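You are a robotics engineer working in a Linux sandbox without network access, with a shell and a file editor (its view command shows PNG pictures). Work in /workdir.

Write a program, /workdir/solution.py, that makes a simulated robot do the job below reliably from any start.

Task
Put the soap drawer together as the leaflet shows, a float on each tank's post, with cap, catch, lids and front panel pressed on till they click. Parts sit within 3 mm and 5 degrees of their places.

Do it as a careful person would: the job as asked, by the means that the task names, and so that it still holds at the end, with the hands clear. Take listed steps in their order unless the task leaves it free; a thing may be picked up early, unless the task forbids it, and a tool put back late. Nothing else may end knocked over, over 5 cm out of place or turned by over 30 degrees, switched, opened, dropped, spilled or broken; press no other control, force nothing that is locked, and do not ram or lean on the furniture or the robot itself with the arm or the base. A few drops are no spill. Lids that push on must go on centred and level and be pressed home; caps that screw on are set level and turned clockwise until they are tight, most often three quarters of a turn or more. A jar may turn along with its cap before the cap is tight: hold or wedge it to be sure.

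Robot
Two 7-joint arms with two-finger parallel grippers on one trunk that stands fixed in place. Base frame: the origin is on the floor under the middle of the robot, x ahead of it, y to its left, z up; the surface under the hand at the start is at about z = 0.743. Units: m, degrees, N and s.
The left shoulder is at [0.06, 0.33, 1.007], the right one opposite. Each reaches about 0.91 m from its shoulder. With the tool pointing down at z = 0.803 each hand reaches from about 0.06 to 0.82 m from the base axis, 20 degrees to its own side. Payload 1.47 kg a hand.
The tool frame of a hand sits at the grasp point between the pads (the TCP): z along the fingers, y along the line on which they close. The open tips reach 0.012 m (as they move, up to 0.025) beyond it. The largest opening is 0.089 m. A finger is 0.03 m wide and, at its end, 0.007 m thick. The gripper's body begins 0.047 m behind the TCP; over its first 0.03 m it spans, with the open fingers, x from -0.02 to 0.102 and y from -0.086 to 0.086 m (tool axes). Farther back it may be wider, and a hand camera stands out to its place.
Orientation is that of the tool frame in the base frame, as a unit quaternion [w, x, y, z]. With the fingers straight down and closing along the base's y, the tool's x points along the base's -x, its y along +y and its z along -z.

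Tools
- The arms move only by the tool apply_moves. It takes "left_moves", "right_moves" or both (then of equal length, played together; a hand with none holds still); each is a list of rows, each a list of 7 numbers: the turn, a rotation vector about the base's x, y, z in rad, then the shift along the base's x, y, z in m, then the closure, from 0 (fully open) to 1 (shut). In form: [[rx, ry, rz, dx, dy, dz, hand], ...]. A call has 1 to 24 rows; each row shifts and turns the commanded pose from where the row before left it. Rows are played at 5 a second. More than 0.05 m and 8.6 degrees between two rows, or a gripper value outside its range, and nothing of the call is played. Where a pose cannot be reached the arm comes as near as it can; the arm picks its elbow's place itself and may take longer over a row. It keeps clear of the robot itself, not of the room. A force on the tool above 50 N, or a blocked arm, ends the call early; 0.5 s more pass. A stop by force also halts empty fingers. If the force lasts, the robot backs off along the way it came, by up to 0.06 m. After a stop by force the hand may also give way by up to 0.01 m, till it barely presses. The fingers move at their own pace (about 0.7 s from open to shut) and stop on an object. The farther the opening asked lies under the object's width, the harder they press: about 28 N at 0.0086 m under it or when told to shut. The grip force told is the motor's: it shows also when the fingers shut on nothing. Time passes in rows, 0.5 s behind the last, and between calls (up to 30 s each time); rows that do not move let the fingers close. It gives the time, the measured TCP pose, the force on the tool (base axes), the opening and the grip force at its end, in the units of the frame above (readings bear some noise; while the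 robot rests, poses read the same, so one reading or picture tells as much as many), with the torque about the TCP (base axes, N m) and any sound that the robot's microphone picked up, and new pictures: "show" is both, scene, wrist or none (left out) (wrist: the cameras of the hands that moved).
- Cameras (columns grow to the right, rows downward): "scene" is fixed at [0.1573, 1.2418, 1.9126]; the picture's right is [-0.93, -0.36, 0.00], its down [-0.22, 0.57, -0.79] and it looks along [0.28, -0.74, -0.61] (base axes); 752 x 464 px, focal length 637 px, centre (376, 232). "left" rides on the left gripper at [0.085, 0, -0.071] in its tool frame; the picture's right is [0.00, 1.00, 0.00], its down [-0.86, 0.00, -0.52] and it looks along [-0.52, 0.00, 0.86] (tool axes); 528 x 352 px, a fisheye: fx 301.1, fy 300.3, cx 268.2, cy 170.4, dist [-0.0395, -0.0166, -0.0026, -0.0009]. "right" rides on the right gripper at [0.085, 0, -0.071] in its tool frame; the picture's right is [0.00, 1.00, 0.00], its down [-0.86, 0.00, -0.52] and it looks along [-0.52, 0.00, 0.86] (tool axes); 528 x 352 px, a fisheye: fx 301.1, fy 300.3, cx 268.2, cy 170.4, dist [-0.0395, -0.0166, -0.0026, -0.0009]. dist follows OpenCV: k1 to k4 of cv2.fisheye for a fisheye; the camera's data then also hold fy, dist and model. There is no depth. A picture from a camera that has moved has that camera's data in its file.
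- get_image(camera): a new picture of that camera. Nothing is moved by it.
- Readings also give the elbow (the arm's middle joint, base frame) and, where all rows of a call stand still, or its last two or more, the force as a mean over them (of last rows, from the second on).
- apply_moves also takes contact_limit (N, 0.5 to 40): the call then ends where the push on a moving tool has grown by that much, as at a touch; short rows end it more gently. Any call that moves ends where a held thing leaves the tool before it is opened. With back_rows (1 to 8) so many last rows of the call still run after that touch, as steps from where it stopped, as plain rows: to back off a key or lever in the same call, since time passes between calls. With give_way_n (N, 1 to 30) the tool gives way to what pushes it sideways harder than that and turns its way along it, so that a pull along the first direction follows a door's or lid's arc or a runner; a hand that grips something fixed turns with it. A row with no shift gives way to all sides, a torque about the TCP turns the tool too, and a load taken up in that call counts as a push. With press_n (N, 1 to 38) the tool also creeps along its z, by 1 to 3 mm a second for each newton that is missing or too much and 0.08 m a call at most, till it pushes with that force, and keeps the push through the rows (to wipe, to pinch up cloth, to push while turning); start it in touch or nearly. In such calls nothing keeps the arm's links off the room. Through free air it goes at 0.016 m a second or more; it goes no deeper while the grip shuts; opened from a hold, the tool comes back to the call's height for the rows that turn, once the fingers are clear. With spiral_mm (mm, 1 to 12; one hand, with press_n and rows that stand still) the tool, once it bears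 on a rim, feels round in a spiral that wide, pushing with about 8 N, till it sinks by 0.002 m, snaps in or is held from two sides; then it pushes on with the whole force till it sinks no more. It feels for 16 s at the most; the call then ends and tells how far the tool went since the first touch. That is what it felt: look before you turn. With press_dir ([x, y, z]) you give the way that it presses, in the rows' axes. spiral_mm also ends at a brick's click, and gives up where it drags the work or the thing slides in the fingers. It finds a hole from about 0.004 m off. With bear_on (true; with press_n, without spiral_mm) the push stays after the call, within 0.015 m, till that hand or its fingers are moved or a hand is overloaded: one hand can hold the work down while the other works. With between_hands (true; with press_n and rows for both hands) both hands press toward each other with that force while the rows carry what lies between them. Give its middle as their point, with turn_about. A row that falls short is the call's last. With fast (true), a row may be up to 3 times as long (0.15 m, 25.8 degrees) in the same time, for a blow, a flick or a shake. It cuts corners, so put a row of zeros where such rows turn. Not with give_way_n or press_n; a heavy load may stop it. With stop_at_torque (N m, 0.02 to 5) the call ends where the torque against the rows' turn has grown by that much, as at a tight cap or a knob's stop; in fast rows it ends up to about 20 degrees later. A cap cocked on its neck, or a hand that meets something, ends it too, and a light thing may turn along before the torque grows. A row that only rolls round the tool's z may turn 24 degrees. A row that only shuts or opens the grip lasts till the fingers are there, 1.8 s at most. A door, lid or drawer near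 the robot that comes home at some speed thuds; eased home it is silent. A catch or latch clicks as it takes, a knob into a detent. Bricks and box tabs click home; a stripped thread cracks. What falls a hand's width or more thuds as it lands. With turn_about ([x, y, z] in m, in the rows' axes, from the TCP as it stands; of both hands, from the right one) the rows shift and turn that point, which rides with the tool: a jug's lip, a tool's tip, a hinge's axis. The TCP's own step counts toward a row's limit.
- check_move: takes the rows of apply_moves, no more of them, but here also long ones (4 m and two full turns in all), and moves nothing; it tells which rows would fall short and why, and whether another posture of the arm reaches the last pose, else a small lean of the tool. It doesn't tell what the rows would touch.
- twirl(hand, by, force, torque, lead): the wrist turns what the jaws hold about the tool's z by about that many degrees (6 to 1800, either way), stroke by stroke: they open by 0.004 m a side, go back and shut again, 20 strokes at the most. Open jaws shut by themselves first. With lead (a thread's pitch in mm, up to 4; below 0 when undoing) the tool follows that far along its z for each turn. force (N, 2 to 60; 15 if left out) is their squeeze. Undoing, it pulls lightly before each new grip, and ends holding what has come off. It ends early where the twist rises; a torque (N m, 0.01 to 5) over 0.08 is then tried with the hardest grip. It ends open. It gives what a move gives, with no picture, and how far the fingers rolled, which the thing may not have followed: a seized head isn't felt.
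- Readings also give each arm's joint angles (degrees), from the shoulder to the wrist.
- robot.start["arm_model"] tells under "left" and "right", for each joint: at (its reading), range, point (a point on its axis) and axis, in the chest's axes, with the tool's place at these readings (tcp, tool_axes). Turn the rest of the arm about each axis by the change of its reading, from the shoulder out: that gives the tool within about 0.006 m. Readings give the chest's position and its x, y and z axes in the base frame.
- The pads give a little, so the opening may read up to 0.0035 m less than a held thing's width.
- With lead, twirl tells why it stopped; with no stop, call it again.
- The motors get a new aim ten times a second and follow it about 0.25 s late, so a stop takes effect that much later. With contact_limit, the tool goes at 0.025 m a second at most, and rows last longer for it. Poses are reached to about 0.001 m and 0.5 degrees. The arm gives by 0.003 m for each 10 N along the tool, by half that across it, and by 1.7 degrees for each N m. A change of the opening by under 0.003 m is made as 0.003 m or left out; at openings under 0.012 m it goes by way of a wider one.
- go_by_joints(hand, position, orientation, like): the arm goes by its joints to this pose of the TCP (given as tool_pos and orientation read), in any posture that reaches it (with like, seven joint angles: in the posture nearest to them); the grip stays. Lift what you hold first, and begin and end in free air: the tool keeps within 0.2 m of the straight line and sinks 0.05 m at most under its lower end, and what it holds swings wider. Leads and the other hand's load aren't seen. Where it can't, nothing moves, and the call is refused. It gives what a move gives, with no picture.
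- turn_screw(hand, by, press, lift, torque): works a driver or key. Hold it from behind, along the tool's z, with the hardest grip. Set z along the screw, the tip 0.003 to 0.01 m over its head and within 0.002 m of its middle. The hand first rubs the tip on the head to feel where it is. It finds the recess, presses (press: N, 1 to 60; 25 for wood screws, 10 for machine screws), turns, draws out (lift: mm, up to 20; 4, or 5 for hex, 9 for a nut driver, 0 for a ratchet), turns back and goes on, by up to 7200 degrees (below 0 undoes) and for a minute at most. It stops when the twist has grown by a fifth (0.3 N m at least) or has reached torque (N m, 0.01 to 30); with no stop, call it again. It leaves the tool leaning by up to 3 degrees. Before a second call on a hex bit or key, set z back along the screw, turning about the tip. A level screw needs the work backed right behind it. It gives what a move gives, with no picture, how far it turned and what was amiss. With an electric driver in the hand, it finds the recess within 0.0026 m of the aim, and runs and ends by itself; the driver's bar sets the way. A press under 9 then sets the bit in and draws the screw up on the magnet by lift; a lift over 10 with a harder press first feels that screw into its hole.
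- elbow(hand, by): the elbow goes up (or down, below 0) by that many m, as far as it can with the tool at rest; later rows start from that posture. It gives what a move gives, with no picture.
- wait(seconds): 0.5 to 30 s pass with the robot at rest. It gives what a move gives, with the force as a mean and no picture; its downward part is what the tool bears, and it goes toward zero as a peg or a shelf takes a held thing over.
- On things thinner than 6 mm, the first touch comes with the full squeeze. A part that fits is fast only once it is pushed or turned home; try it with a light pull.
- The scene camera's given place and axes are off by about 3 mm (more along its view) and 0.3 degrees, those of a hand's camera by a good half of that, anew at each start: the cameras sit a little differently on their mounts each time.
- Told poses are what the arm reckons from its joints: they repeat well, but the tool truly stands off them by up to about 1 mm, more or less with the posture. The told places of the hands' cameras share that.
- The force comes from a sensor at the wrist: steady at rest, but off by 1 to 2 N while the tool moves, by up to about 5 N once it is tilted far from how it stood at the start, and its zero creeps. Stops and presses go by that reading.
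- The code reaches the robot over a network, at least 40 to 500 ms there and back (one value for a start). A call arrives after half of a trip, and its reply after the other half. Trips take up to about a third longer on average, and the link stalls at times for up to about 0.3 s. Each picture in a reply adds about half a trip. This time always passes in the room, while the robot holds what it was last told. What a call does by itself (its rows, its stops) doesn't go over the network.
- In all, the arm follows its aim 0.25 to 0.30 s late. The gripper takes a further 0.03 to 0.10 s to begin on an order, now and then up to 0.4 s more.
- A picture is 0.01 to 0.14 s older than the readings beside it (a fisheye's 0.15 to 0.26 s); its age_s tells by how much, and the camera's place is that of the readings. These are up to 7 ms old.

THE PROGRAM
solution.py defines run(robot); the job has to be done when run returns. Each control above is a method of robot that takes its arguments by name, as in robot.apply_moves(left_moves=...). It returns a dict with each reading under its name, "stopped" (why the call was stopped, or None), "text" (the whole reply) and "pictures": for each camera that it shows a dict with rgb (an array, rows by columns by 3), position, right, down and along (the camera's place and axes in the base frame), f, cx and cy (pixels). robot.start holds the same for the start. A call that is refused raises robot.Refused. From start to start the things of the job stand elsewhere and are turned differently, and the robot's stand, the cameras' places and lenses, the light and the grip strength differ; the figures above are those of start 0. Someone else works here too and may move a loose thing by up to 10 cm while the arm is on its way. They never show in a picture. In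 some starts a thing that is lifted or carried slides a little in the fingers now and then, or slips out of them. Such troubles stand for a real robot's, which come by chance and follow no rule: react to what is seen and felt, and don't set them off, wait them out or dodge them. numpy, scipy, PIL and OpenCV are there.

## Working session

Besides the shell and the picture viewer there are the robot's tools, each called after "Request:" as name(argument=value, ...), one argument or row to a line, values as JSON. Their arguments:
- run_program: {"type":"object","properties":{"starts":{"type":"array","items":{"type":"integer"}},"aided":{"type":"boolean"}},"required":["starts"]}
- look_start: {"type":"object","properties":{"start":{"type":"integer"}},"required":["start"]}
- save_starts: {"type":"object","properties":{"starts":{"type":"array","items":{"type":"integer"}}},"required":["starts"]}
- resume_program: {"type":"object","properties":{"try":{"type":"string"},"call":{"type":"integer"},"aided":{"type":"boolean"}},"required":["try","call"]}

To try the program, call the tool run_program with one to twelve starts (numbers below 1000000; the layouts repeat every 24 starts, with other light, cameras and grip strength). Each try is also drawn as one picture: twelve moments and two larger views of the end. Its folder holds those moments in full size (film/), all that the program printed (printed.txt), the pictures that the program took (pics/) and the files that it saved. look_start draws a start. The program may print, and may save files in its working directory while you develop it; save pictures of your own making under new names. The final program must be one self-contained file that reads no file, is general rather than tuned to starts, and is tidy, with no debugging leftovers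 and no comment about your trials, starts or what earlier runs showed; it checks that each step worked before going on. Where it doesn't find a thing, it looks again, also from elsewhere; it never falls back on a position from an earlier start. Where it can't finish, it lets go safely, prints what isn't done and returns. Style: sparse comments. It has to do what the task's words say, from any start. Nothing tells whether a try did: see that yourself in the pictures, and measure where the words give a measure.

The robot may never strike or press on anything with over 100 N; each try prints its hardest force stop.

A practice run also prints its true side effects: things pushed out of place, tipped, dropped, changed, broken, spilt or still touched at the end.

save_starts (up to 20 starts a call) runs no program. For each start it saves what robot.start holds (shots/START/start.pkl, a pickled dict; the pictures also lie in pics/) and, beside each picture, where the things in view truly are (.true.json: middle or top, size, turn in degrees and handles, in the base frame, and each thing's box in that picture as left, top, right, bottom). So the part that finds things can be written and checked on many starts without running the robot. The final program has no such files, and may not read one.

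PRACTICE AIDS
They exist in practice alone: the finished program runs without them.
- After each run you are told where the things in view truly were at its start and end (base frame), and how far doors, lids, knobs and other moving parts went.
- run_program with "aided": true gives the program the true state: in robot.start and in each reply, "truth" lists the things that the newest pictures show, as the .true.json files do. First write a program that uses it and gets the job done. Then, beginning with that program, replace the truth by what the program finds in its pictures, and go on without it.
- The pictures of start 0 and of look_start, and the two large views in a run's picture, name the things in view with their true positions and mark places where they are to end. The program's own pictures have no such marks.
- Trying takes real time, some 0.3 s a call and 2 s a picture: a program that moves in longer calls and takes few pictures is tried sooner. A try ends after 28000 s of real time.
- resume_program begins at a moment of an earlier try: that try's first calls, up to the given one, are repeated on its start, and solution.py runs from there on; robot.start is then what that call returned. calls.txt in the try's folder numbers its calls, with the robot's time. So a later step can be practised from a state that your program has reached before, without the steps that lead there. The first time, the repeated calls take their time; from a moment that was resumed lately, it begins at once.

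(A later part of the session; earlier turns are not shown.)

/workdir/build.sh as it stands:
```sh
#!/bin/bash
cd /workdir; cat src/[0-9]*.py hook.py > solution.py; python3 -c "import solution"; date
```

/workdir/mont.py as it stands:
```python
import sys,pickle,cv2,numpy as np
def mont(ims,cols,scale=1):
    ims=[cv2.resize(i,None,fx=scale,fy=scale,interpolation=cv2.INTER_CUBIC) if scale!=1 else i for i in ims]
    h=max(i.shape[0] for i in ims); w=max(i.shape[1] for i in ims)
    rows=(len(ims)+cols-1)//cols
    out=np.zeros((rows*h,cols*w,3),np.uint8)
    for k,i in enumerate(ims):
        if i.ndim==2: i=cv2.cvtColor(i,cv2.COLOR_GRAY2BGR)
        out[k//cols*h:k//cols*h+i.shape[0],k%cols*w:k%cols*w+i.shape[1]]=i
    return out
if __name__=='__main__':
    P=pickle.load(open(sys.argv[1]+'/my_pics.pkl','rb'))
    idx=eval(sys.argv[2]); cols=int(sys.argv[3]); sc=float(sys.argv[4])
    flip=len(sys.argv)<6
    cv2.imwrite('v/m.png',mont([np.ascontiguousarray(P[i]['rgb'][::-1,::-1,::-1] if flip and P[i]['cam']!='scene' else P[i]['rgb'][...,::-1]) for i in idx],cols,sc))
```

```bash
cd /workdir && cat src/40_vision.py
```

```text
# ---------------------------------------------------------------- pictures

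HUES = {'pink': (338, 30, 0.15), 'blue': (225, 20, 0.16), 'teal': (168, 22, 0.32), 'green': (105, 35, 0.3),
        'yellow': (53, 12, None), 'orange': (29, 13, None)}
ON_TABLE = np.array([50 * MM, 50 * MM, 0.3 * MM, 0.001, 0.001, 1.0])
ANYHOW = np.array([50 * MM, 50 * MM, 50 * MM, 1.0, 1.0, 1.0])
FAR, NEAR = (12, 8, 5, 3, 2, 2), (5, 3, 2, 2)


class Camera:
    """What is learnt about a hand's camera: how it sits on its mount, and its colour cast."""

    def __init__(self):
        self.mount, self.white = np.eye(4), np.ones(3, np.float32)

    def balance(self, views):
        pixels = np.concatenate([view.image[:300].reshape(-1, 3) for view in views if view.camera is self])
        pixels = pixels[pixels.max(1) < 235]
        white = np.median(pixels[np.argsort(-pixels.min(1))[:len(pixels) // 50]], axis=0)
        self.white = white / white[1]


def sample(image, uv):
    flat = uv.reshape(len(uv), -1, 2).astype(np.float32)
    return cv2.remap(image, flat, None, cv2.INTER_LINEAR).reshape(uv.shape[:-1] + image.shape[2:])


class View:
    def __init__(self, picture, camera, hands):
        self.picture, self.camera, self.hands = picture, camera, hands
        axes = np.array([picture['right'], picture['down'], picture['along']]).T
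        self.told = pose(Rotation.from_matrix(axes).as_matrix(), picture['position'])
        self.image = cv2.GaussianBlur(picture['rgb'].astype(np.float32), (0, 0), 0.7)
        self.size = np.array(self.image.shape[1::-1])
        self.masks = {}

    @property
    def pose(self):
        return self.told @ self.camera.mount

    @property
    def eye(self):
        return self.pose[:3, 3]

    def _bend(self, angle):
        return angle * np.polyval([*self.picture['dist'][::-1], 1], angle * angle)

    def project(self, points):
        p, c = self.picture, carry(inv(self.pose), points)
        r = np.hypot(c[..., 0], c[..., 1]) + 1e-9
        scale = self._bend(np.minimum(np.arctan2(r, c[..., 2]), 1.35)) / r
        return c[..., :2] * scale[..., None] * [p['f'], p['fy']] + [p['cx'], p['cy']]

    def ray(self, uv):
        p, angles = self.picture, np.linspace(0, 1.35, 100)
        flat = (uv - [p['cx'], p['cy']]) / [p['f'], p['fy']]
        angle = np.interp(np.linalg.norm(flat), self._bend(angles), angles)
        return self.pose[:3, :3] @ np.r_[unit(flat) * np.sin(angle), np.cos(angle)]

    def covers(self, uv, border=4):
        within = (uv > border) & (uv < self.size - 1 - border)
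        return within[..., 0] & within[..., 1] & (np.hypot(*np.moveaxis(uv - self.size / 2, -1, 0)) < 280)

    def depth(self, rays, things):
        """How far rays go till they meet a hand or one of the things."""
        solids = [(*hand, 1.0 * MM) for hand in self.hands] + [(t.kind.solid, t.pose, -0.2 * MM) for t in things]
        nearest, eye = np.full(len(rays), np.inf), self.eye
        for solid, T, grow in solids:
            met = np.linalg.norm(np.cross(rays, carry(T, solid.centre) - eye), axis=1) < solid.radius + 2 * MM
            if met.any():
                nearest[met] = np.minimum(nearest[met], solid.depth(carry(inv(T), eye), rays[met] @ T[:3, :3], grow))
        return nearest

    def sees(self, points, things=(), border=4):
        far = np.linalg.norm(points - self.eye, axis=1)
        return self.covers(self.project(points), border) & (self.depth(unit(points - self.eye), things) > far - MM)

    def mask(self, colour):
        """How surely each pixel has the colour, from 0 to 1; 'lit' is any colour that can be told."""
        if not self.masks:
            hue, saturation, value = cv2.split(cv2.cvtColor(self.image / self.camera.white, cv2.COLOR_RGB2HSV))
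            lit = self.masks['lit'] = ramp(value, 22, 40)
            warm = (np.abs(hue - 30) < 14) & (value > 60) & (saturation > 0.14)
            wood = np.where(warm, saturation, np.median(np.append(saturation[warm], 0.55)))
            wood = cv2.medianBlur((wood * 255).astype(np.uint8), 131) / 255
            for name, (middle, width, least) in HUES.items():
                least = least or 0.7 * wood + (0.35 if name == 'orange' else 0.2)
                self.masks[name] = (ramp(np.abs(wrap(hue - middle)), width + 2.5, width - 2.5)
                                    * ramp(saturation, least - 0.06, least + 0.06) * lit).astype(np.float32)
            most = 0.11 + 0.08 * ramp(np.abs(wrap(hue - 35)), 70, 30)
            self.masks['white'] = ramp(saturation, most + 0.04, most - 0.04) * ramp(value, 45, 65)
        return self.masks[colour]


class Edges:
    """A solid's edges measured in a view, by a search of reach pixels to each side."""

    def __init__(self, view, solid, hull, colour, T, reach, things):
        eye = carry(inv(T), view.eye)
        points, ways = solid.outline(eye)
        sight = points - eye
        pixel = unit(np.cross(ways, sight)) * np.linalg.norm(sight, axis=1, keepdims=True) / view.picture['f']
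        before, after = (np.isfinite(hull.depth(eye, unit(sight + s * pixel))) for s in (-0.7, 0.7))
        rim = before != after
        pixel[after] *= -1
        keep = view.sees(carry(T, points), things, reach + 4) & (rim | (reach < 4))
        keep &= np.abs(dot(ways, unit(sight))) < 0.97
        self.points, self.rim = carry(T, points[keep]), rim[keep]
        self.miss = self.weight = np.zeros(keep.sum())
        self.slope = np.zeros((keep.sum(), 3))
        if keep.any():
            self._measure(view, view.mask(colour), ways[keep] @ T[:3, :3].T, pixel[keep] @ T[:3, :3].T, reach)

    def _measure(self, view, mask, ways, outward, reach):
        uv = view.project(self.points)
        flow = (view.project(self.points[:, None] + 1e-5 * np.eye(3)) - uv[:, None]) / 1e-5
        along = unit(np.einsum('nk,nkj->nj', ways, flow))
        normal = along[:, ::-1] * [-1, 1]
        normal *= np.sign(dot(normal, np.einsum('nk,nkj->nj', outward, flow)))[:, None]
        self.slope = dot(flow, normal[:, None])
        steps = np.arange(-reach - 3, reach + 3.1, 0.5)
        line = uv[:, None] + steps[:, None] * normal[:, None]
        tone = sum(sample(view.image, line + a * along[:, None]) for a in (-2, -1, 0, 1, 2)) / 5
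        contrast = np.linalg.norm(tone[:, 6:-4] - tone[:, 4:-6], axis=2) / np.sqrt(tone[:, 5:-5].mean(2) / 128 + 0.1)
        colour = sample(mask, line)
        inside, outside = np.maximum(colour[:, :-12], colour[:, 3:-9]), (colour[:, 12:] + colour[:, 9:-3]) / 2
        fitting = np.where(self.rim[:, None], (0.05 + 0.95 * inside) * (1 - 0.75 * outside), 0.5)
        low, here, high, steps = contrast[:, :-2], contrast[:, 1:-1], contrast[:, 2:], steps[6:-6]
        weight = ((here >= low) & (here > high)) * ramp(here, 2.5, 9) * fitting
        best = np.arange(len(uv)), (weight * here ** 0.3 * np.exp(-1.2 * (steps / reach) ** 2)).argmax(1)
        self.miss = steps[best[1]] + np.clip(0.25 * (low - high)[best] / np.minimum(low - 2 * here + high, -1e-6)[best], -1, 1)
        self.weight = weight[best]

    def pull(self, pivot, axes):
        """How the edges move across themselves, in pixels, with a shift and a turn in these axes."""
        return np.c_[self.slope @ axes, np.cross(self.points - pivot, self.slope) @ axes]


def robust_step(pull, miss, weight, reach, sigma, gone):
    """The step that best removes the misses, held back by a prior; and what is known of it."""
    step, prior = np.zeros(len(sigma)), 1 / sigma ** 2
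    for width in (1.0, 0.6, 0.35, 0.3):
        w = 0.7 * weight / (1 + ((miss - pull @ step) / (width * reach)) ** 2) ** 2
        information = pull.T @ (pull * w[:, None]) + np.diag(prior)
        step = np.linalg.solve(information, pull.T @ (w * miss) - prior * gone)
    return step, information


class Fit:
    """A thing's pose fitted to its edges. sigma is the freedom it has, in the axes of frame.
    match is the share of its outline that was found, merit adds up the evidence of all edges."""

    def __init__(self, thing, T, views, things, sigma=ON_TABLE, reaches=NEAR, frame=None):
        kind = thing.kind
        frame = pose(p=carry(T, kind.centre)) if frame is None else frame
        others = [other for other in things if other is not thing]
        gone = np.zeros(6)
        for reach in reaches:
            found = [Edges(view, kind.solid, kind.hull, thing.colour, T, reach, others) for view in views]
            pull = np.concatenate([edges.pull(frame[:3, 3], frame[:3, :3]) for edges in found])
            miss, weight, rim = (np.concatenate([getattr(e, name) for e in found]) for name in ('miss', 'weight', 'rim'))
            step, information = robust_step(pull, miss, weight, reach, sigma, gone)
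            T, gone = frame @ nudge(step) @ inv(frame) @ T, gone + step
        hit = ramp(np.abs(miss - pull @ step), 1.8, 0.8) * ramp(weight, 0.03, 0.25)
        self.pose, self.sigma, self.seen = T, sigma, rim.sum()
        self.match = hit[rim].sum() / (rim.sum() + 2)
        self.merit = (hit - 0.5).sum()
        self.spread = np.sqrt(np.diag(np.linalg.inv(information)))


def best_twin(thing, T, views, things, sigma):
    """The best fit among the poses that look nearly alike, and by how much it wins."""
    level = carry(T, thing.kind.solid.points)[:, 2].min()
    fits = sorted((Fit(thing, thing.kind.grounded(T @ twin, level), views, things, sigma) for twin in thing.kind.twins),
                  key=lambda fit: -fit.merit)
    rivals = [fit.merit for fit in fits if apart(fits[0].pose @ thing.kind.same, fit.pose)[1].min() > 30]
    return fits[0], fits[0].merit - max(rivals, default=-np.inf)


def calibrate(drawer, views, things):
    """Fit the drawer's pose and the mounts of both cameras to views from several sides."""
    cameras = list(dict.fromkeys(view.camera for view in views))
    sigma = np.r_[ANYHOW, np.tile([1.5 * MM, 1.5 * MM, 3 * MM, 0.004, 0.004, 0.004], len(cameras)),
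                  np.tile([0.4 * MM] * 3 + [0.001] * 3, len(views))]
    gone = np.zeros((len(sigma) // 6, 6))
    others = [thing for thing in things if thing is not drawer]
    for reach in (7, 5, 3, 3, 2, 2):
        rows = []
        for k, view in enumerate(views):
            own = 1 + len(cameras) + k
            edges = Edges(view, DRAWER.solid, DRAWER.hull, 'white', nudge(gone[own], view.eye) @ drawer.pose, reach, others)
            pull = np.zeros((len(edges.miss),) + gone.shape)
            pull[:, 0], pull[:, own] = edges.pull(drawer.centre, np.eye(3)), edges.pull(view.eye, np.eye(3))
            pull[:, 1 + cameras.index(view.camera)] = -edges.pull(view.eye, view.pose[:3, :3])
            rows.append((pull.reshape(-1, len(sigma)), edges.miss, edges.weight))
        step = robust_step(*map(np.concatenate, zip(*rows)), reach, sigma, gone.ravel())[0].reshape(-1, 6)
        drawer.pose, gone = nudge(step[0], drawer.centre) @ drawer.pose, gone + step
        for camera, x in zip(cameras, step[1:]):
            camera.mount = camera.mount @ nudge(x)
    return gone


# ---------------------------------------------------------------- finding things

RANDOM = np.random.default_rng(0)


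def climb(score, poses, centre, sigma, keep, rounds=8, brood=14):
    """Improve the best few of the poses by ever smaller random steps; best first, with their scores."""
    poses = poses[np.argsort(-np.concatenate([score(poses[i:i + 400]) for i in range(0, len(poses), 400)]))[:keep]]
    for size in np.geomspace(1, 0.15, rounds):
        steps = RANDOM.normal(size=(len(poses), brood, 6)) * sigma * size
        steps[:, 0] = 0
        parents = np.repeat(poses, brood, axis=0)
        young = nudge(steps.reshape(-1, 6), carry(parents, centre[None])[:, 0]) @ parents
        scores = score(young).reshape(-1, brood)
        poses = young[np.arange(len(poses)) * brood + scores.argmax(1)]
    order = np.argsort(-scores.max(1))
    return poses[order], scores.max(1)[order]


def find_pattern(views, pattern, places, yaws, keep):
    """Level poses at which groups of points (weight, colour, mm) show their colours."""
    def score(poses):
        total = 0
        for weight, colour, points in pattern:
            pixels = [(view, view.project(carry(poses, points * MM))) for view in views]
            shown, lit = (sum(sample(view.mask(name), uv) for view, uv in pixels) for name in (colour, 'lit'))
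            total = total + weight * (shown / (lit + 0.3)).mean(1)
        return total

    poses = (pose(p=places)[:, None] @ turn('z', yaws)).reshape(-1, 4, 4)
    return climb(score, poses, np.zeros(3), np.array([8 * MM, 8 * MM, 0, 0, 0, 0.08]), keep)[0]


def find_drawer(drawer, views, table, things, sigma):
    span = np.linspace(-80, 80, 4)
    pattern = [(0.5, colour, grid([x - 8, x + 8], [-45, 30], [15])) for colour, x in (('blue', -65), ('pink', 65))]
    pattern += [(1, 'white', np.r_[grid([-88, 0, 88], span + 12, [40]), grid(span, [-85, 106], [40])]),
                (-1, 'white', np.r_[grid([-106, 106], span + 12, [25]), grid(span, [-120, 125], [25])])]
    places = grid(np.arange(0.42, 0.86, 0.022), np.arange(-0.35, 0.5, 0.022), [table + MAT])
    tried = []
    for T in find_pattern(views, pattern, places, np.arange(0, 360, 15), 60):
        if len(tried) < 6 and all(apart(T, other)[0] > 0.02 or apart(T, other)[1] > 15 for other in tried):
            tried.append(T)
    return max((Fit(drawer, T, views, things, sigma, FAR) for T in tried), key=lambda fit: fit.merit)


def find_leaflet(views, table, drawer):
    span, heights = np.linspace(-200, 200, 9), [12, 50, 100, 160]
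    pattern = [(1, 'white', carry(LEAFLET_LEAN, grid(span, [0], heights))), (-0.6, 'white', grid(span, [-14], [0])),
               (-0.4, 'white', carry(LEAFLET_LEAN, grid([-225, 225], [0], heights[:3])))]
    places = grid(np.arange(0.08, 0.42, 0.018), np.arange(-0.3, 0.3, 0.025), [0]) + [*drawer.centre[:2], table]
    return find_pattern(views, pattern, places, np.arange(-126, -53, 6), 10)[0] @ LEAFLET_LEAN


class Shadow:
    """Rays of the views round a seed point, weighted by whether they show a thing's colour."""

    def __init__(self, thing, views, seed, others):
        radius, self.hull, rows = 1.35 * thing.kind.radius + 12 * MM, thing.kind.hull, []
        for view in views:
            ahead = unit(seed - view.eye)
            across = unit(np.cross(ahead, view.pose[:3, 1]))
            sheet = grid(*[np.linspace(-radius, radius, 61)] * 2) @ [across, np.cross(ahead, across)] + seed
            uv, rays = view.project(sheet), unit(sheet - view.eye)
            colour = sample(view.mask(thing.colour), uv)
            alike = np.isfinite(view.depth(rays, [other for other in others if other.colour == thing.colour]))
            weight = (colour * (2 - 0.95 * alike) - sample(view.mask('lit'), uv)) * view.covers(uv)
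            chance = cv2.GaussianBlur(np.maximum(weight, 0).reshape(61, 61), (0, 0), 2).ravel()
            chance = np.minimum(chance + 0.04, 0.5) * (np.abs(weight) > 0.02) * min(1, 3 / len(views))
            pick = np.diff(np.cumsum(chance).astype(int), prepend=0) > 0
            rays = rays[pick]
            rows.append((0 * rays + view.eye, rays, weight[pick] / chance[pick], view.depth(rays, others)))
        self.eyes, self.rays, self.weight, self.blocked = map(np.concatenate, zip(*rows))

    def __call__(self, poses):
        depth = self.hull.depth(carry(inv(poses), self.eyes), self.rays @ poses[:, :3, :3])
        return (depth < self.blocked + 3 * MM) @ self.weight


def seeds(thing, views, others, heights):
    """Points behind patches of the thing's colour that no other thing accounts for, likeliest first."""
    found = []
    for view in views:
        patches = (view.mask(thing.colour) > 0.5).astype(np.uint8)
        for other in others:
            uv = view.project(carry(other.pose, other.kind.hull.points))
            if other.colour == thing.colour and view.covers(uv).any():
                cv2.fillConvexPoly(patches, cv2.convexHull(uv.round().astype(np.int32)), 0)
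        patches = cv2.morphologyEx(patches, cv2.MORPH_OPEN, np.ones((3, 3)), iterations=1 + (thing.kind.radius > 0.06))
        _, _, stats, middles = cv2.connectedComponentsWithStats(patches)
        for area, uv in zip(stats[1:, cv2.CC_STAT_AREA], middles[1:]):
            ray = view.ray(uv)
            lengths = (heights - view.eye[2]) / min(ray[2], -0.1)
            size = area * (lengths[0] / view.picture['f'] / thing.kind.radius) ** 2
            if 0.06 < size < 6:
                line = view.eye + lengths[:, None] * ray
                votes = sum(sample(other.mask(thing.colour), other.project(line)) for other in views)
                point = np.median(line[votes > votes.max() - 0.3], axis=0)
                found.append((abs(np.log(size)) - 0.3 * votes.max(), point))
    chosen = []
    for _, point in sorted(found, key=lambda seed: seed[0]):
        if 0.15 < point[0] < 1.05 and all(np.linalg.norm(point - other) > 0.3 * thing.kind.radius for other in chosen):
            chosen.append(point)
    return chosen[:8]


def resting(kind, T):
    return ON_TABLE + [0, 0, 0, 0.04, 0.04, 0] if kind is FLAP and lean(T) < 20 else ON_TABLE


def fits_at(thing, views, seed, others, table, anyhow):
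    """Fits of a part near the seed: at rest on the table, or lying anyhow."""
    kind, score = thing.kind, Shadow(thing, views, seed, others)
    wander, found = 0.15 * kind.radius + 2 * MM, []
    if anyhow:
        places = seed + RANDOM.normal(size=(2000, 3)) * wander * 0.7
        poses = pose(Rotation.random(len(places), RANDOM).as_matrix(), places) @ shift(*-kind.centre)
        found += list(zip(*climb(score, poses, kind.centre, np.array([wander] * 3 + [0.5] * 3) / 2, 12, 18)))[:6]
    else:
        for k, rest in enumerate(kind.rests):
            places = seed + RANDOM.normal(size=(400, 3)) * wander
            places[:, 2] = table + (SLOT_FLOOR if kind is FLAP and k == 0 else 0)
            poses = pose(p=places) @ turn('z', RANDOM.uniform(0, 360, len(places))) @ rest
            found += list(zip(*climb(score, poses, kind.centre, np.array([wander, wander, 0, 0, 0, 0.5]) / 2, 5)))[:1]
    top = max(value for _, value in found)
    return [Fit(thing, T, views, others, ANYHOW if anyhow else resting(kind, T), FAR[1:])
            for T, value in found if value > max(0.7 * top, 10)]


def overlaps(thing, T, others):
    """Whether a pose would put the thing deep into another one."""
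    points = np.r_[thing.kind.solid.points, [thing.kind.centre]]
    return any((other.kind.solid.distance(carry(inv(other.pose) @ T, points)) < -3 * MM).any()
               for other in others if other.kind is not STAND)


def find_part(thing, views, others, table):
    """The best fit of a part anywhere in the views, or None."""
    fits = []
    for anyhow, heights in ((False, np.arange(8, 40, 3)), (True, np.arange(8, 100, 3))):
        for seed in seeds(thing, views, others, table + heights * MM)[:3 if anyhow else None]:
            fits += [fit for fit in fits_at(thing, views, seed, others, table, anyhow)
                     if fit.match > 0.6 and fit.seen > 15 and not overlaps(thing, fit.pose, others)]
            if any(fit.match > 0.82 for fit in fits):
                return max(fits, key=lambda fit: fit.merit)
    return max(fits, key=lambda fit: fit.merit * (0.85 if fit.sigma is ANYHOW else 1), default=None)
```

```bash
cd /workdir && cat src/50_plan.py dev.py ed.py; ./build.sh
```

```text
# ---------------------------------------------------------------- planning grasps

PLAY = 3 * MM


class Relief:
    """Heights over the table in 1 mm cells, widened sideways by each of MARGINS."""
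    CORNER, SHAPE = np.array([0.15, -0.85]), (1050, 1850)
    MARGINS = (1, 4, 9, 18)

    def __init__(self, things, table):
        self.table, ring = table, turn('z', np.arange(0, 360, 20))[:, :2, 0]
        shapes = {False: grid(*[(-1, 1)] * 3), True: np.c_[np.r_[ring, ring], np.repeat((-1, 1), len(ring))]}
        pieces = [carry(thing.pose, solid.mid[k] + solid.half[k] * shapes[solid.round[k]])
                  for thing in things for solid in [thing.kind.solid] for k in range(solid.count)]
        height = np.full(self.SHAPE, table, np.float32)
        for corners in sorted(pieces, key=lambda corners: corners[:, 2].max()):
            outline = cv2.convexHull(((corners[:, :2] - self.CORNER)[:, ::-1] / MM).round().astype(np.int32))
            cv2.fillConvexPoly(height, outline, corners[:, 2].max())
        self.levels = [cv2.dilate(height, cv2.getStructuringElement(cv2.MORPH_ELLIPSE if m < 12 else cv2.MORPH_RECT,
                                                                    (2 * m + 1,) * 2)) for m in self.MARGINS]

    def sunk(self, poses, points, margin, levels):
        """For each of the levels, how far each pose must rise for its points to be clear by the margin."""
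        x, y, z = np.moveaxis(poses[:, :3].astype(np.float32) @ np.c_[points, np.ones(len(points))].T.astype(np.float32), 1, 0)
        i, j = (np.clip((v - float(c)) / MM + 0.5, 0, n - 1).astype(np.int32) for v, c, n in zip((x, y), self.CORNER, self.SHAPE))
        cells, z = i * self.SHAPE[1] + j, z - np.float32(margin)
        return np.array([(self.levels[k].take(cells) - z).max(1) for k in levels])

    def room(self, tools, width, play=PLAY):
        """How many of the three narrow margins the hand keeps in each pose."""
        points = hand_points(width, play)
        margin = 1.5 * MM + 0.06 * (tip(width) - points[:, 2])
        return np.concatenate([(self.sunk(part, points, margin, range(3)) < 0).sum(0)
                               for part in np.array_split(tools, len(tools) // 1000 + 1)])

    def free_spots(self, radius, drawer):
        bare = cv2.distanceTransform((self.levels[0] < self.table + MM).astype(np.uint8), cv2.DIST_L2, 5) * MM
        spots = grid(np.arange(0.36, 0.72, 0.01), drawer.centre[1] + np.arange(-0.5, 0.5, 0.01))
        room = np.minimum(bare[tuple(((spots - self.CORNER) / MM).astype(int).T)],
                          np.abs(spots - drawer.centre[:2]).max(1) - 0.13)
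        lack = 30 * np.maximum(radius + 0.04 - room, 0)
        return np.array([[*spots[(np.linalg.norm(spots - [0.5, y], axis=1) + lack).argmin()], self.table]
                         for y in (-0.25, 0, 0.25)])


class Grips:
    """Ways to hold a kind of thing: tool poses in its frame, with width, middle of the contact and cost."""

    def __init__(self, kind):
        self.kind = kind
        found = [self._on_handle(*handle) for handle in kind.handles]
        self.tools, self.width, self.contact, self.round, self.cost = map(np.concatenate, zip(*found))

    def _on_handle(self, piece, axis, unwelcome):
        lo, hi = np.array(piece[0]) * MM, np.array(piece[1]) * MM
        middle, y, width = (lo + hi) / 2, np.eye(3)[axis], round(hi[axis] - lo[axis], 4)
        half = (hi - lo) / 2 * (UP if piece[2] else 1 - y)
        face = grid(*[np.linspace(-h, h, int(min(2 * h / MM, 40)) + 1) for h in half])
        found = []
        for angle in np.arange(0, 360, 7.5):
            z = spin(y * np.radians(angle))[:3, :3] @ np.roll(y, 1)
            x = np.cross(y, z)
            across, along = face @ x, face @ z
            aside = max(across.max() - 12 * MM, 10 * MM)
            tips = grid(np.linspace(-aside, aside, 9 if aside > 0.03 else 5),
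                        along.min() + np.array([8, 10, 12, 14, 17, 21, 26, 32, 40, 48, 56, 64, 72, 82]) * MM)
            tips = tips[tips[:, 1] < max(along.max() + 5 * MM, along.min() + 9 * MM)]
            under = (np.abs(across - tips[:, :1]) < 14.5 * MM) & (np.abs(tips[:, 1:] - 18 * MM - along) < 17.7 * MM)
            share = under / np.maximum(under.sum(1, keepdims=True), 1)
            contact = share @ face
            spread = np.sqrt(np.abs(share @ dot(face, face) - dot(contact, contact))) + 1e-9
            cost = (unwelcome + ((2 * MM + 0.06 * self.kind.radius) / spread) ** 2
                    + ((contact @ x - tips[:, 0]) / 0.016) ** 2 + (np.linalg.norm(middle + contact - self.kind.centre, axis=1) / 0.08) ** 2)
            tools = pose(np.c_[x, y, z], middle + (tips - [0, tip(width)]) @ [x, z])
            good = spread > 2.2 * MM
            inside = hand_solid(width + 2 * MM).distance(carry(inv(tools[good]), self.kind.solid.points)).min(1) < 0.8 * MM
            good[good] = ~inside
            found.append((tools[good], middle + contact[good], cost[good]))
        tools, contact, cost = map(np.concatenate, zip(*found))
        turns = ROUND[:12] if piece[2] and len(self.kind.same) <= 2 else ONE
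        tools = (turns[:, None, None] @ tools @ HALF_TURN[:, None]).reshape(-1, 4, 4)
        contact = np.repeat(carry(turns, contact), 2, axis=0).reshape(-1, 3)
        return tools, np.full(len(tools), width), contact, np.full(len(tools), piece[2]), np.tile(cost, 2 * len(turns))

    def __getitem__(self, index):
        some = copy.copy(self)
        for name in ('tools', 'width', 'contact', 'round', 'cost'):
            setattr(some, name, getattr(self, name)[index])
        return some

    def rate(self, poses, relief, play=PLAY):
        """Costs by pose, hand and grip of holding the thing in these poses."""
        tools = poses[:, None] @ self.tools
        tilt = 180 - lean(tools)
        cost = np.full((len(poses), len(HANDS), len(self.tools)), np.inf)
        for k, hand in enumerate(HANDS):
            cost[:, k][tilt < 62] = strain(hand, tools[tilt < 62])
        extra = (tilt / 40) ** 2 + (tools[..., 2, 1] / 0.5) ** 2
        for width in np.unique(self.width):
            open_ = np.isfinite(cost.min(1)) & (self.width == width)
            extra[open_] += np.array([np.inf, 0.9, 0.3, 0])[relief.room(tools[open_], width, play)]
        return cost + extra[:, None]


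grips_for = functools.cache(Grips)


class Choices:
    """Poses of a thing with their costs by pose, hand and grip."""

    def __init__(self, poses, cost):
        self.poses, self.cost, self.best = poses, cost, cost.min(0)

    def __add__(self, other):
        return Choices(np.r_[self.poses, other.poses], np.r_[self.cost, other.cost])

    def pose(self, hand, grip):
        return self.poses[self.cost[:, hand, grip].argmin()]


def pick_choices(thing, grips, relief):
    poses = thing.pose @ thing.kind.same
    choices = Choices(poses, grips.rate(poses, relief))
    if thing.kind is PANEL and abs(thing.pose[2, 2]) > 0.98:
        # Out of an upright hand's reach, the closing fingers tip the standing panel into line with them.
        angles = np.array([-32, -24, -16, -8, 8, 16, 24, 32])
        poses = np.array([PANEL.grounded(thing.pose @ about(PANEL.centre, tipped), relief.table) for tipped in turn('x', angles)])
        cost = grips.rate(poses, relief, 22 * MM) + (0.3 + np.abs(angles) / 20)[:, None, None]
        choices += Choices(poses, np.where(grips.width < 0.03, cost, np.inf))
    return choices


def seat_choices(thing, seat, grips, relief):
    heights = np.array([4, 14, 24, 32] if thing.kind is FLOAT else [0]) * MM
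    poses = (seat @ pose(p=heights[:, None] * UP)[:, None] @ thing.kind.same).reshape(-1, 4, 4)
    cost = grips.rate(poses, relief) + np.repeat(heights / 0.04, len(thing.kind.same))[:, None, None]
    if thing.kind.clicks:
        cost += ((180 - lean(grips.tools)) / 40) ** 2 + (np.linalg.norm(grips.contact[:, :2], axis=1) / 0.025) ** 2
    return Choices(poses, cost)


def table_choices(thing, grips, relief, drawer, onward):
    """Poses to set the thing down in for a better grip, with the cost of going on from there."""
    kind = thing.kind
    turned = (turn('z', np.arange(0, 360, 30))[:, None] @ kind.rests[:2]).reshape(-1, 4, 4)
    poses = (pose(p=relief.free_spots(kind.radius, drawer))[:, None] @ turned).reshape(-1, 4, 4)
    cost = grips.rate(poses, relief)
    alike = np.array([((apart(T @ kind.same[:, None], poses)[0] < MM) & (apart(T @ kind.same[:, None], poses)[1] < 5)).any(0)
                      for T in poses])
    for _ in range(2):
        later = np.where(alike, (cost + grips.cost + onward).min((1, 2)), np.inf).min(1)
        choices = Choices(poses, cost + (later + 1.5 + (lean(poses) > 5))[:, None, None])
        onward = np.minimum(onward, choices.best)
    return choices


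def hand_over(kind, grips, before, after, table):
    """The best way to pass the thing from one hand to the other:
    cost, giving hand, both grips, the turn between the hands' views of the thing, and its pose in the air."""
    best = (np.inf,)
    meetings = (pose(p=grid([0.45, 0.55], [0], [table + 0.2]))[:, None, None] @ turn('z', [-25, 0, 25])[:, None]
                @ turn('y', [-60, -30, 0, 20])).reshape(-1, 4, 4)
    for giver, hand in enumerate(HANDS):
        costs = before[giver] + grips.cost, after[1 - giver] + grips.cost
        if not np.isfinite(costs[0].min() + costs[1].min()):
            continue
        a, b = (RANDOM.choice(len(c), 2500, p=odds / odds.sum()) for c in costs for odds in [np.exp(c.min() - c)])
        turns = kind.same[RANDOM.integers(len(kind.same), size=len(a))]
        between = inv(grips.tools[a]) @ turns @ grips.tools[b]
        total = costs[0][a] + costs[1][b] + 2 * np.maximum(between[:, 2, 2] + 0.3, 0)
        for k in np.argsort(np.where(between[:, 2, 2] < 0.2, total, np.inf))[:(between[:, 2, 2] < 0.2).sum()]:
            if total[k] >= best[0]:
                break
            giving = hand_solid(grips.width[a[k]], 6 * MM)
            if giving.distance(carry(between[k], hand_points(grips.width[b[k]], 8 * MM))).min() < 3 * MM:
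                continue
            first, second = grips.tools[a[k]], turns[k] @ grips.tools[b[k]]
            y, z = unit(second[:3, 2] - first[:3, 2]) * SIDE[hand], -unit(first[:3, 2] + second[:3, 2] + 1e-6 * first[:3, 0])
            airs = meetings @ inv(pose(np.c_[np.cross(y, z), y, z], (first[:3, 3] + second[:3, 3]) / 2))
            cost = total[k] + strain(hand, airs @ first) + strain(OTHER[hand], airs @ second)
            if cost.min() < best[0]:
                best = cost.min(), giver, a[k], b[k], turns[k], airs[cost.argmin()]
    return best


class Plan:
    """The cheapest way on for a thing: to its seat or first to the table, by one hand or through both.
    With held = (hand, grip), it is in that hand already."""

    def __init__(self, thing, relief, drawer, held=None, shunned=()):
        grips = grips_for(thing.kind)
        self._choose(thing, grips, relief, drawer, held, shunned, False)
        if self.cost > 7:
            some = RANDOM.permutation(len(grips.cost))[:1500]
            self._choose(thing, grips[some], relief, drawer, held, shunned, True)

    cost = np.inf

    def _choose(self, thing, grips, relief, drawer, held, shunned, roundabout):
        if held:
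            grips = grips[np.arange(len(grips.cost) if roundabout else 1)]
            for name in ('tools', 'width', 'contact', 'round', 'cost'):
                getattr(grips, name)[0] = getattr(held[1], name)
            cost = np.full((1, len(HANDS), len(grips.cost)), np.inf)
            cost[0, HANDS.index(held[0]), 0] = 0
            picks = Choices(thing.pose[None], cost)
        else:
            picks = pick_choices(thing, grips, relief)
            for tool in shunned:
                distance, angle = apart(picks.poses[:, None] @ grips.tools, tool)
                picks = Choices(picks.poses, picks.cost + 2.0 * ((distance < 0.01) & (angle < 20))[:, None])
        goals = seats = seat_choices(thing, thing.seat, grips, relief)
        if roundabout:
            goals += table_choices(thing, grips, relief, drawer, seats.best)
        total = picks.best + grips.cost + goals.best
        hand, grip = np.unravel_index(total.argmin(), total.shape)
        options = [(total.min(), hand, grip, grip, None, None)]
        if roundabout:
            options.append(hand_over(thing.kind, grips, picks.best, goals.best + 2.5, relief.table))
        best = min(options, key=lambda option: option[0])
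        if best[0] < self.cost:
            self.cost, hand, grip, last_grip, self.turn, self.air = best
            last_hand = hand if self.air is None else 1 - hand
            self.hand, self.grip, self.last_grip = HANDS[hand], grips[grip], grips[last_grip]
            self.stance = inv(thing.pose) @ picks.pose(hand, grip)
            self.goal = goals.pose(last_hand, last_grip)
            self.seats = goals.best[last_hand, last_grip] == seats.best[last_hand, last_grip]
import glob,pickle,sys,time
for _f in sorted(glob.glob('/workdir/src/[0-9]*.py')): exec(compile(open(_f).read(),_f,'exec'))
from mont import mont
def note(*a): pass
TRUE={'drawer':'soap drawer','siphon cap':'siphon cap','release catch':'release catch','powder flap':'powder flap','blue tank':'blue detergent tank','pink tank':'pink softener tank','float of the blue tank':'tank float','float of the pink tank':'tank float','blue lid':'blue tank lid','pink lid':'pink tank lid','front panel':'drawer front panel','leaflet':'leaflet'}
def err(t,truths,T=None):
    T=t.pose if T is None else T
    c=carry(T,t.kind.solid.centre); cand=[u for u in truths if u['name']==TRUE[t.name]]
    if not cand: return ''
    u=min(cand,key=lambda u:np.linalg.norm(c-u['centre'])); per=360/len(t.kind.same)
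    return f"{((c-u['centre'])*1000).round(1)} {((heading(T)-u['yaw']+per/2)%per-per/2)*(per>20):.1f} tilt {lean(T):.0f}/{u['tilt']}"
def overlay(v,things,sc=1,crop=False):
    im=cv2.resize(np.ascontiguousarray(v.picture['rgb'][...,::-1]),None,fx=sc,fy=sc,interpolation=cv2.INTER_CUBIC)
    for t in things:
        if t.pose is None: continue
        P=carry(t.pose,t.kind.solid.outline(carry(inv(t.pose),v.eye))[0]); P=P[v.sees(P,[o for o in things if o is not t and o.pose is not None])]
        uv=np.round((v.project(P)+0.5)*sc-0.5).astype(int); im[uv[:,1],uv[:,0]]=(0,0,255) if t.colour not in('pink','orange') else (0,255,0)
    return im
COL={'pink':(180,100,255),'blue':(255,80,0),'teal':(180,180,0),'green':(0,220,0),'yellow':(0,255,255),'orange':(0,110,255),'white':(200,200,200)}
def masks(v):
    im=v.mask('lit')[...,None]*np.array([30,30,30.])
    for k,c in COL.items(): im=im+v.mask(k)[...,None]*np.array(c)
    return im.clip(0,255).astype(np.uint8)
def load(f):
    P=pickle.load(open(f+'/my_pics.pkl','rb')); cams={h:Camera() for h in HANDS}
    views=[View(p,cams[p['cam']],[(fingers_solid(round(p.get('gap',0.089),3)),p['tool'] if hasattr(p['tool'],'shape') else pose(*p['tool'][::-1]))]) if p['cam']!='scene' else None for p in P]
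    for c in cams.values(): c.balance([v for v in views if v and v.camera is c][:3])
    return views
def ed(f,*pairs):
    s=open(f).read()
    for a,b in zip(pairs[::2],pairs[1::2]):
        assert s.count(a)==1,(s.count(a),a)
        s=s.replace(a,b)
    open(f,'w').write(s)
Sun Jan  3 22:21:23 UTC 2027
```

Request:
run_program(
  starts=[3,4,10],
  aided=true,
)

```text
start 3: the program ran to its end; ended at 616 s after 290 calls; force stops 0; side effects: none; picture: runs/008_start3/film.png
truly, at the start (base frame, m): soap drawer middle [0.638, 0.035, 0.776], turned -95.0 degrees; blue detergent tank middle [0.591, 0.24, 0.778], turned 89.0 degrees; tank float middle [0.556, 0.39, 0.758], turned 63.0 degrees; pink softener tank middle [0.575, -0.162, 0.778], turned -99.0 degrees; tank float middle [0.518, -0.313, 0.758], turned 74.0 degrees; powder flap middle [0.604, -0.353, 0.783], turned -83.0 degrees; blue tank lid middle [0.669, -0.265, 0.76], turned -96.0 degrees; pink tank lid middle [0.564, 0.321, 0.76], turned -98.0 degrees; siphon cap middle [0.714, -0.165, 0.775], turned 91.0 degrees; release catch middle [0.721, 0.404, 0.759], turned -84.0 degrees; drawer front panel middle [0.771, 0.295, 0.784], turned -101.0 degrees; slotted rest middle [0.602, -0.353, 0.757], turned -83.0 degrees
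truly, at the end (base frame, m): soap drawer middle [0.633, 0.034, 0.776], turned -96.0 degrees; blue detergent tank middle [0.636, 0.099, 0.785], turned -96.0 degrees; pink softener tank middle [0.625, -0.03, 0.785], turned -96.0 degrees; powder flap middle [0.645, 0.033, 0.759], turned -96.0 degrees; blue tank lid middle [0.63, 0.1, 0.819], turned -96.0 degrees; pink tank lid middle [0.619, -0.029, 0.819], turned -96.0 degrees; siphon cap middle [0.71, 0.027, 0.782], turned -14.0 degrees; release catch middle [0.722, -0.045, 0.798], turned -96.0 degrees; drawer front panel middle [0.534, 0.044, 0.792], turned -95.0 degrees; slotted rest middle [0.603, -0.353, 0.757], turned -83.0 degrees; trinket dish middle [0.931, -0.533, 0.761], turned -107.0 degrees
the siphon cap slipped out of the fingers

start 4: the program ran to its end; ended at 872 s after 427 calls; force stops 0; side effects: none; picture: runs/008_start4/film.png
truly, at the start (base frame, m): soap drawer middle [0.609, -0.078, 0.77], turned -92.0 degrees; blue detergent tank middle [0.562, 0.116, 0.772], turned -73.0 degrees; tank float middle [0.622, 0.316, 0.752], turned 82.0 degrees; pink softener tank middle [0.611, -0.261, 0.772], turned -94.0 degrees; tank float middle [0.497, -0.439, 0.752], turned 118.0 degrees; powder flap middle [0.776, -0.427, 0.777], turned -68.0 degrees; blue tank lid middle [0.624, -0.366, 0.754], turned -94.0 degrees; pink tank lid middle [0.598, 0.208, 0.754], turned -85.0 degrees; siphon cap middle [0.739, -0.266, 0.769], turned 88.0 degrees; release catch middle [0.521, 0.341, 0.753], turned 29.0 degrees; drawer front panel middle [0.723, 0.233, 0.778], turned -80.0 degrees
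truly, at the end (base frame, m): soap drawer middle [0.611, -0.078, 0.77], turned -92.0 degrees; blue detergent tank middle [0.609, -0.013, 0.779], turned -92.0 degrees; pink softener tank middle [0.605, -0.142, 0.779], turned -92.0 degrees; powder flap middle [0.602, -0.078, 0.78], turned -92.0 degrees; blue tank lid middle [0.603, -0.013, 0.813], turned -92.0 degrees; pink tank lid middle [0.599, -0.142, 0.813], turned 88.0 degrees; siphon cap middle [0.688, -0.08, 0.776], turned 26.0 degrees; release catch middle [0.704, -0.163, 0.799], turned -92.0 degrees; drawer front panel middle [0.511, -0.075, 0.786], turned -92.0 degrees; slotted rest middle [0.776, -0.427, 0.751], turned -68.0 degrees; pillar candle middle [0.935, 0.478, 0.803], turned -76.0 degrees; trinket dish middle [0.964, -0.601, 0.755], turned -100.0 degrees
something has moved
something has moved
the fingers missed the siphon cap
the siphon cap has moved
the release catch has moved
the release catch has moved
the release catch has moved
the release catch has moved

start 10: the program ran to its end; ended at 215 s after 87 calls; force stops 0; side effects: none; picture: runs/008_start10/film.png
truly, at the start (base frame, m): soap drawer middle [0.591, 0.143, 0.759], turned 1.0 degrees; blue detergent tank middle [0.555, 0.311, 0.761], turned -84.0 degrees; tank float middle [0.536, 0.509, 0.741], turned 115.0 degrees; pink softener tank middle [0.511, -0.067, 0.761], turned -117.0 degrees; tank float middle [0.587, -0.273, 0.741], turned 59.0 degrees; powder flap middle [0.723, -0.212, 0.766], turned -82.0 degrees; blue tank lid middle [0.531, -0.194, 0.743], turned -89.0 degrees; pink tank lid middle [0.512, 0.41, 0.743], turned -84.0 degrees; siphon cap middle [0.706, -0.108, 0.758], turned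 86.0 degrees; release catch middle [0.65, 0.413, 0.742], turned -112.0 degrees; drawer front panel middle [0.723, 0.374, 0.767], turned -93.0 degrees; slotted rest middle [0.721, -0.213, 0.74], turned -82.0 degrees
truly, at the end (base frame, m): soap drawer middle [0.591, 0.143, 0.759], turned 1.0 degrees; blue detergent tank middle [0.555, 0.311, 0.761], turned -84.0 degrees; tank float middle [0.536, 0.509, 0.741], turned 115.0 degrees; pink softener tank middle [0.511, -0.067, 0.761], turned -117.0 degrees; tank float middle [0.587, -0.273, 0.741], turned 59.0 degrees; powder flap middle [0.723, -0.212, 0.766], turned -82.0 degrees; blue tank lid middle [0.531, -0.194, 0.743], turned -89.0 degrees; pink tank lid middle [0.512, 0.41, 0.743], turned -84.0 degrees; siphon cap middle [0.607, 0.155, 0.757], turned 174.0 degrees; release catch middle [0.65, 0.413, 0.742], turned -112.0 degrees; drawer front panel middle [0.723, 0.374, 0.767], turned -93.0 degrees; slotted rest middle [0.721, -0.213, 0.74], turned -82.0 degrees; pillar candle middle [0.947, 0.646, 0.791], turned -78.0 degrees; trinket dish middle [0.939, -0.434, 0.744], turned -102.0 degrees
the fingers met something at the siphon cap
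the fingers met something at the siphon cap
the fingers missed the siphon cap
the siphon cap has moved
the siphon cap slipped out of the fingers
there is no way to take the siphon cap to its place
```

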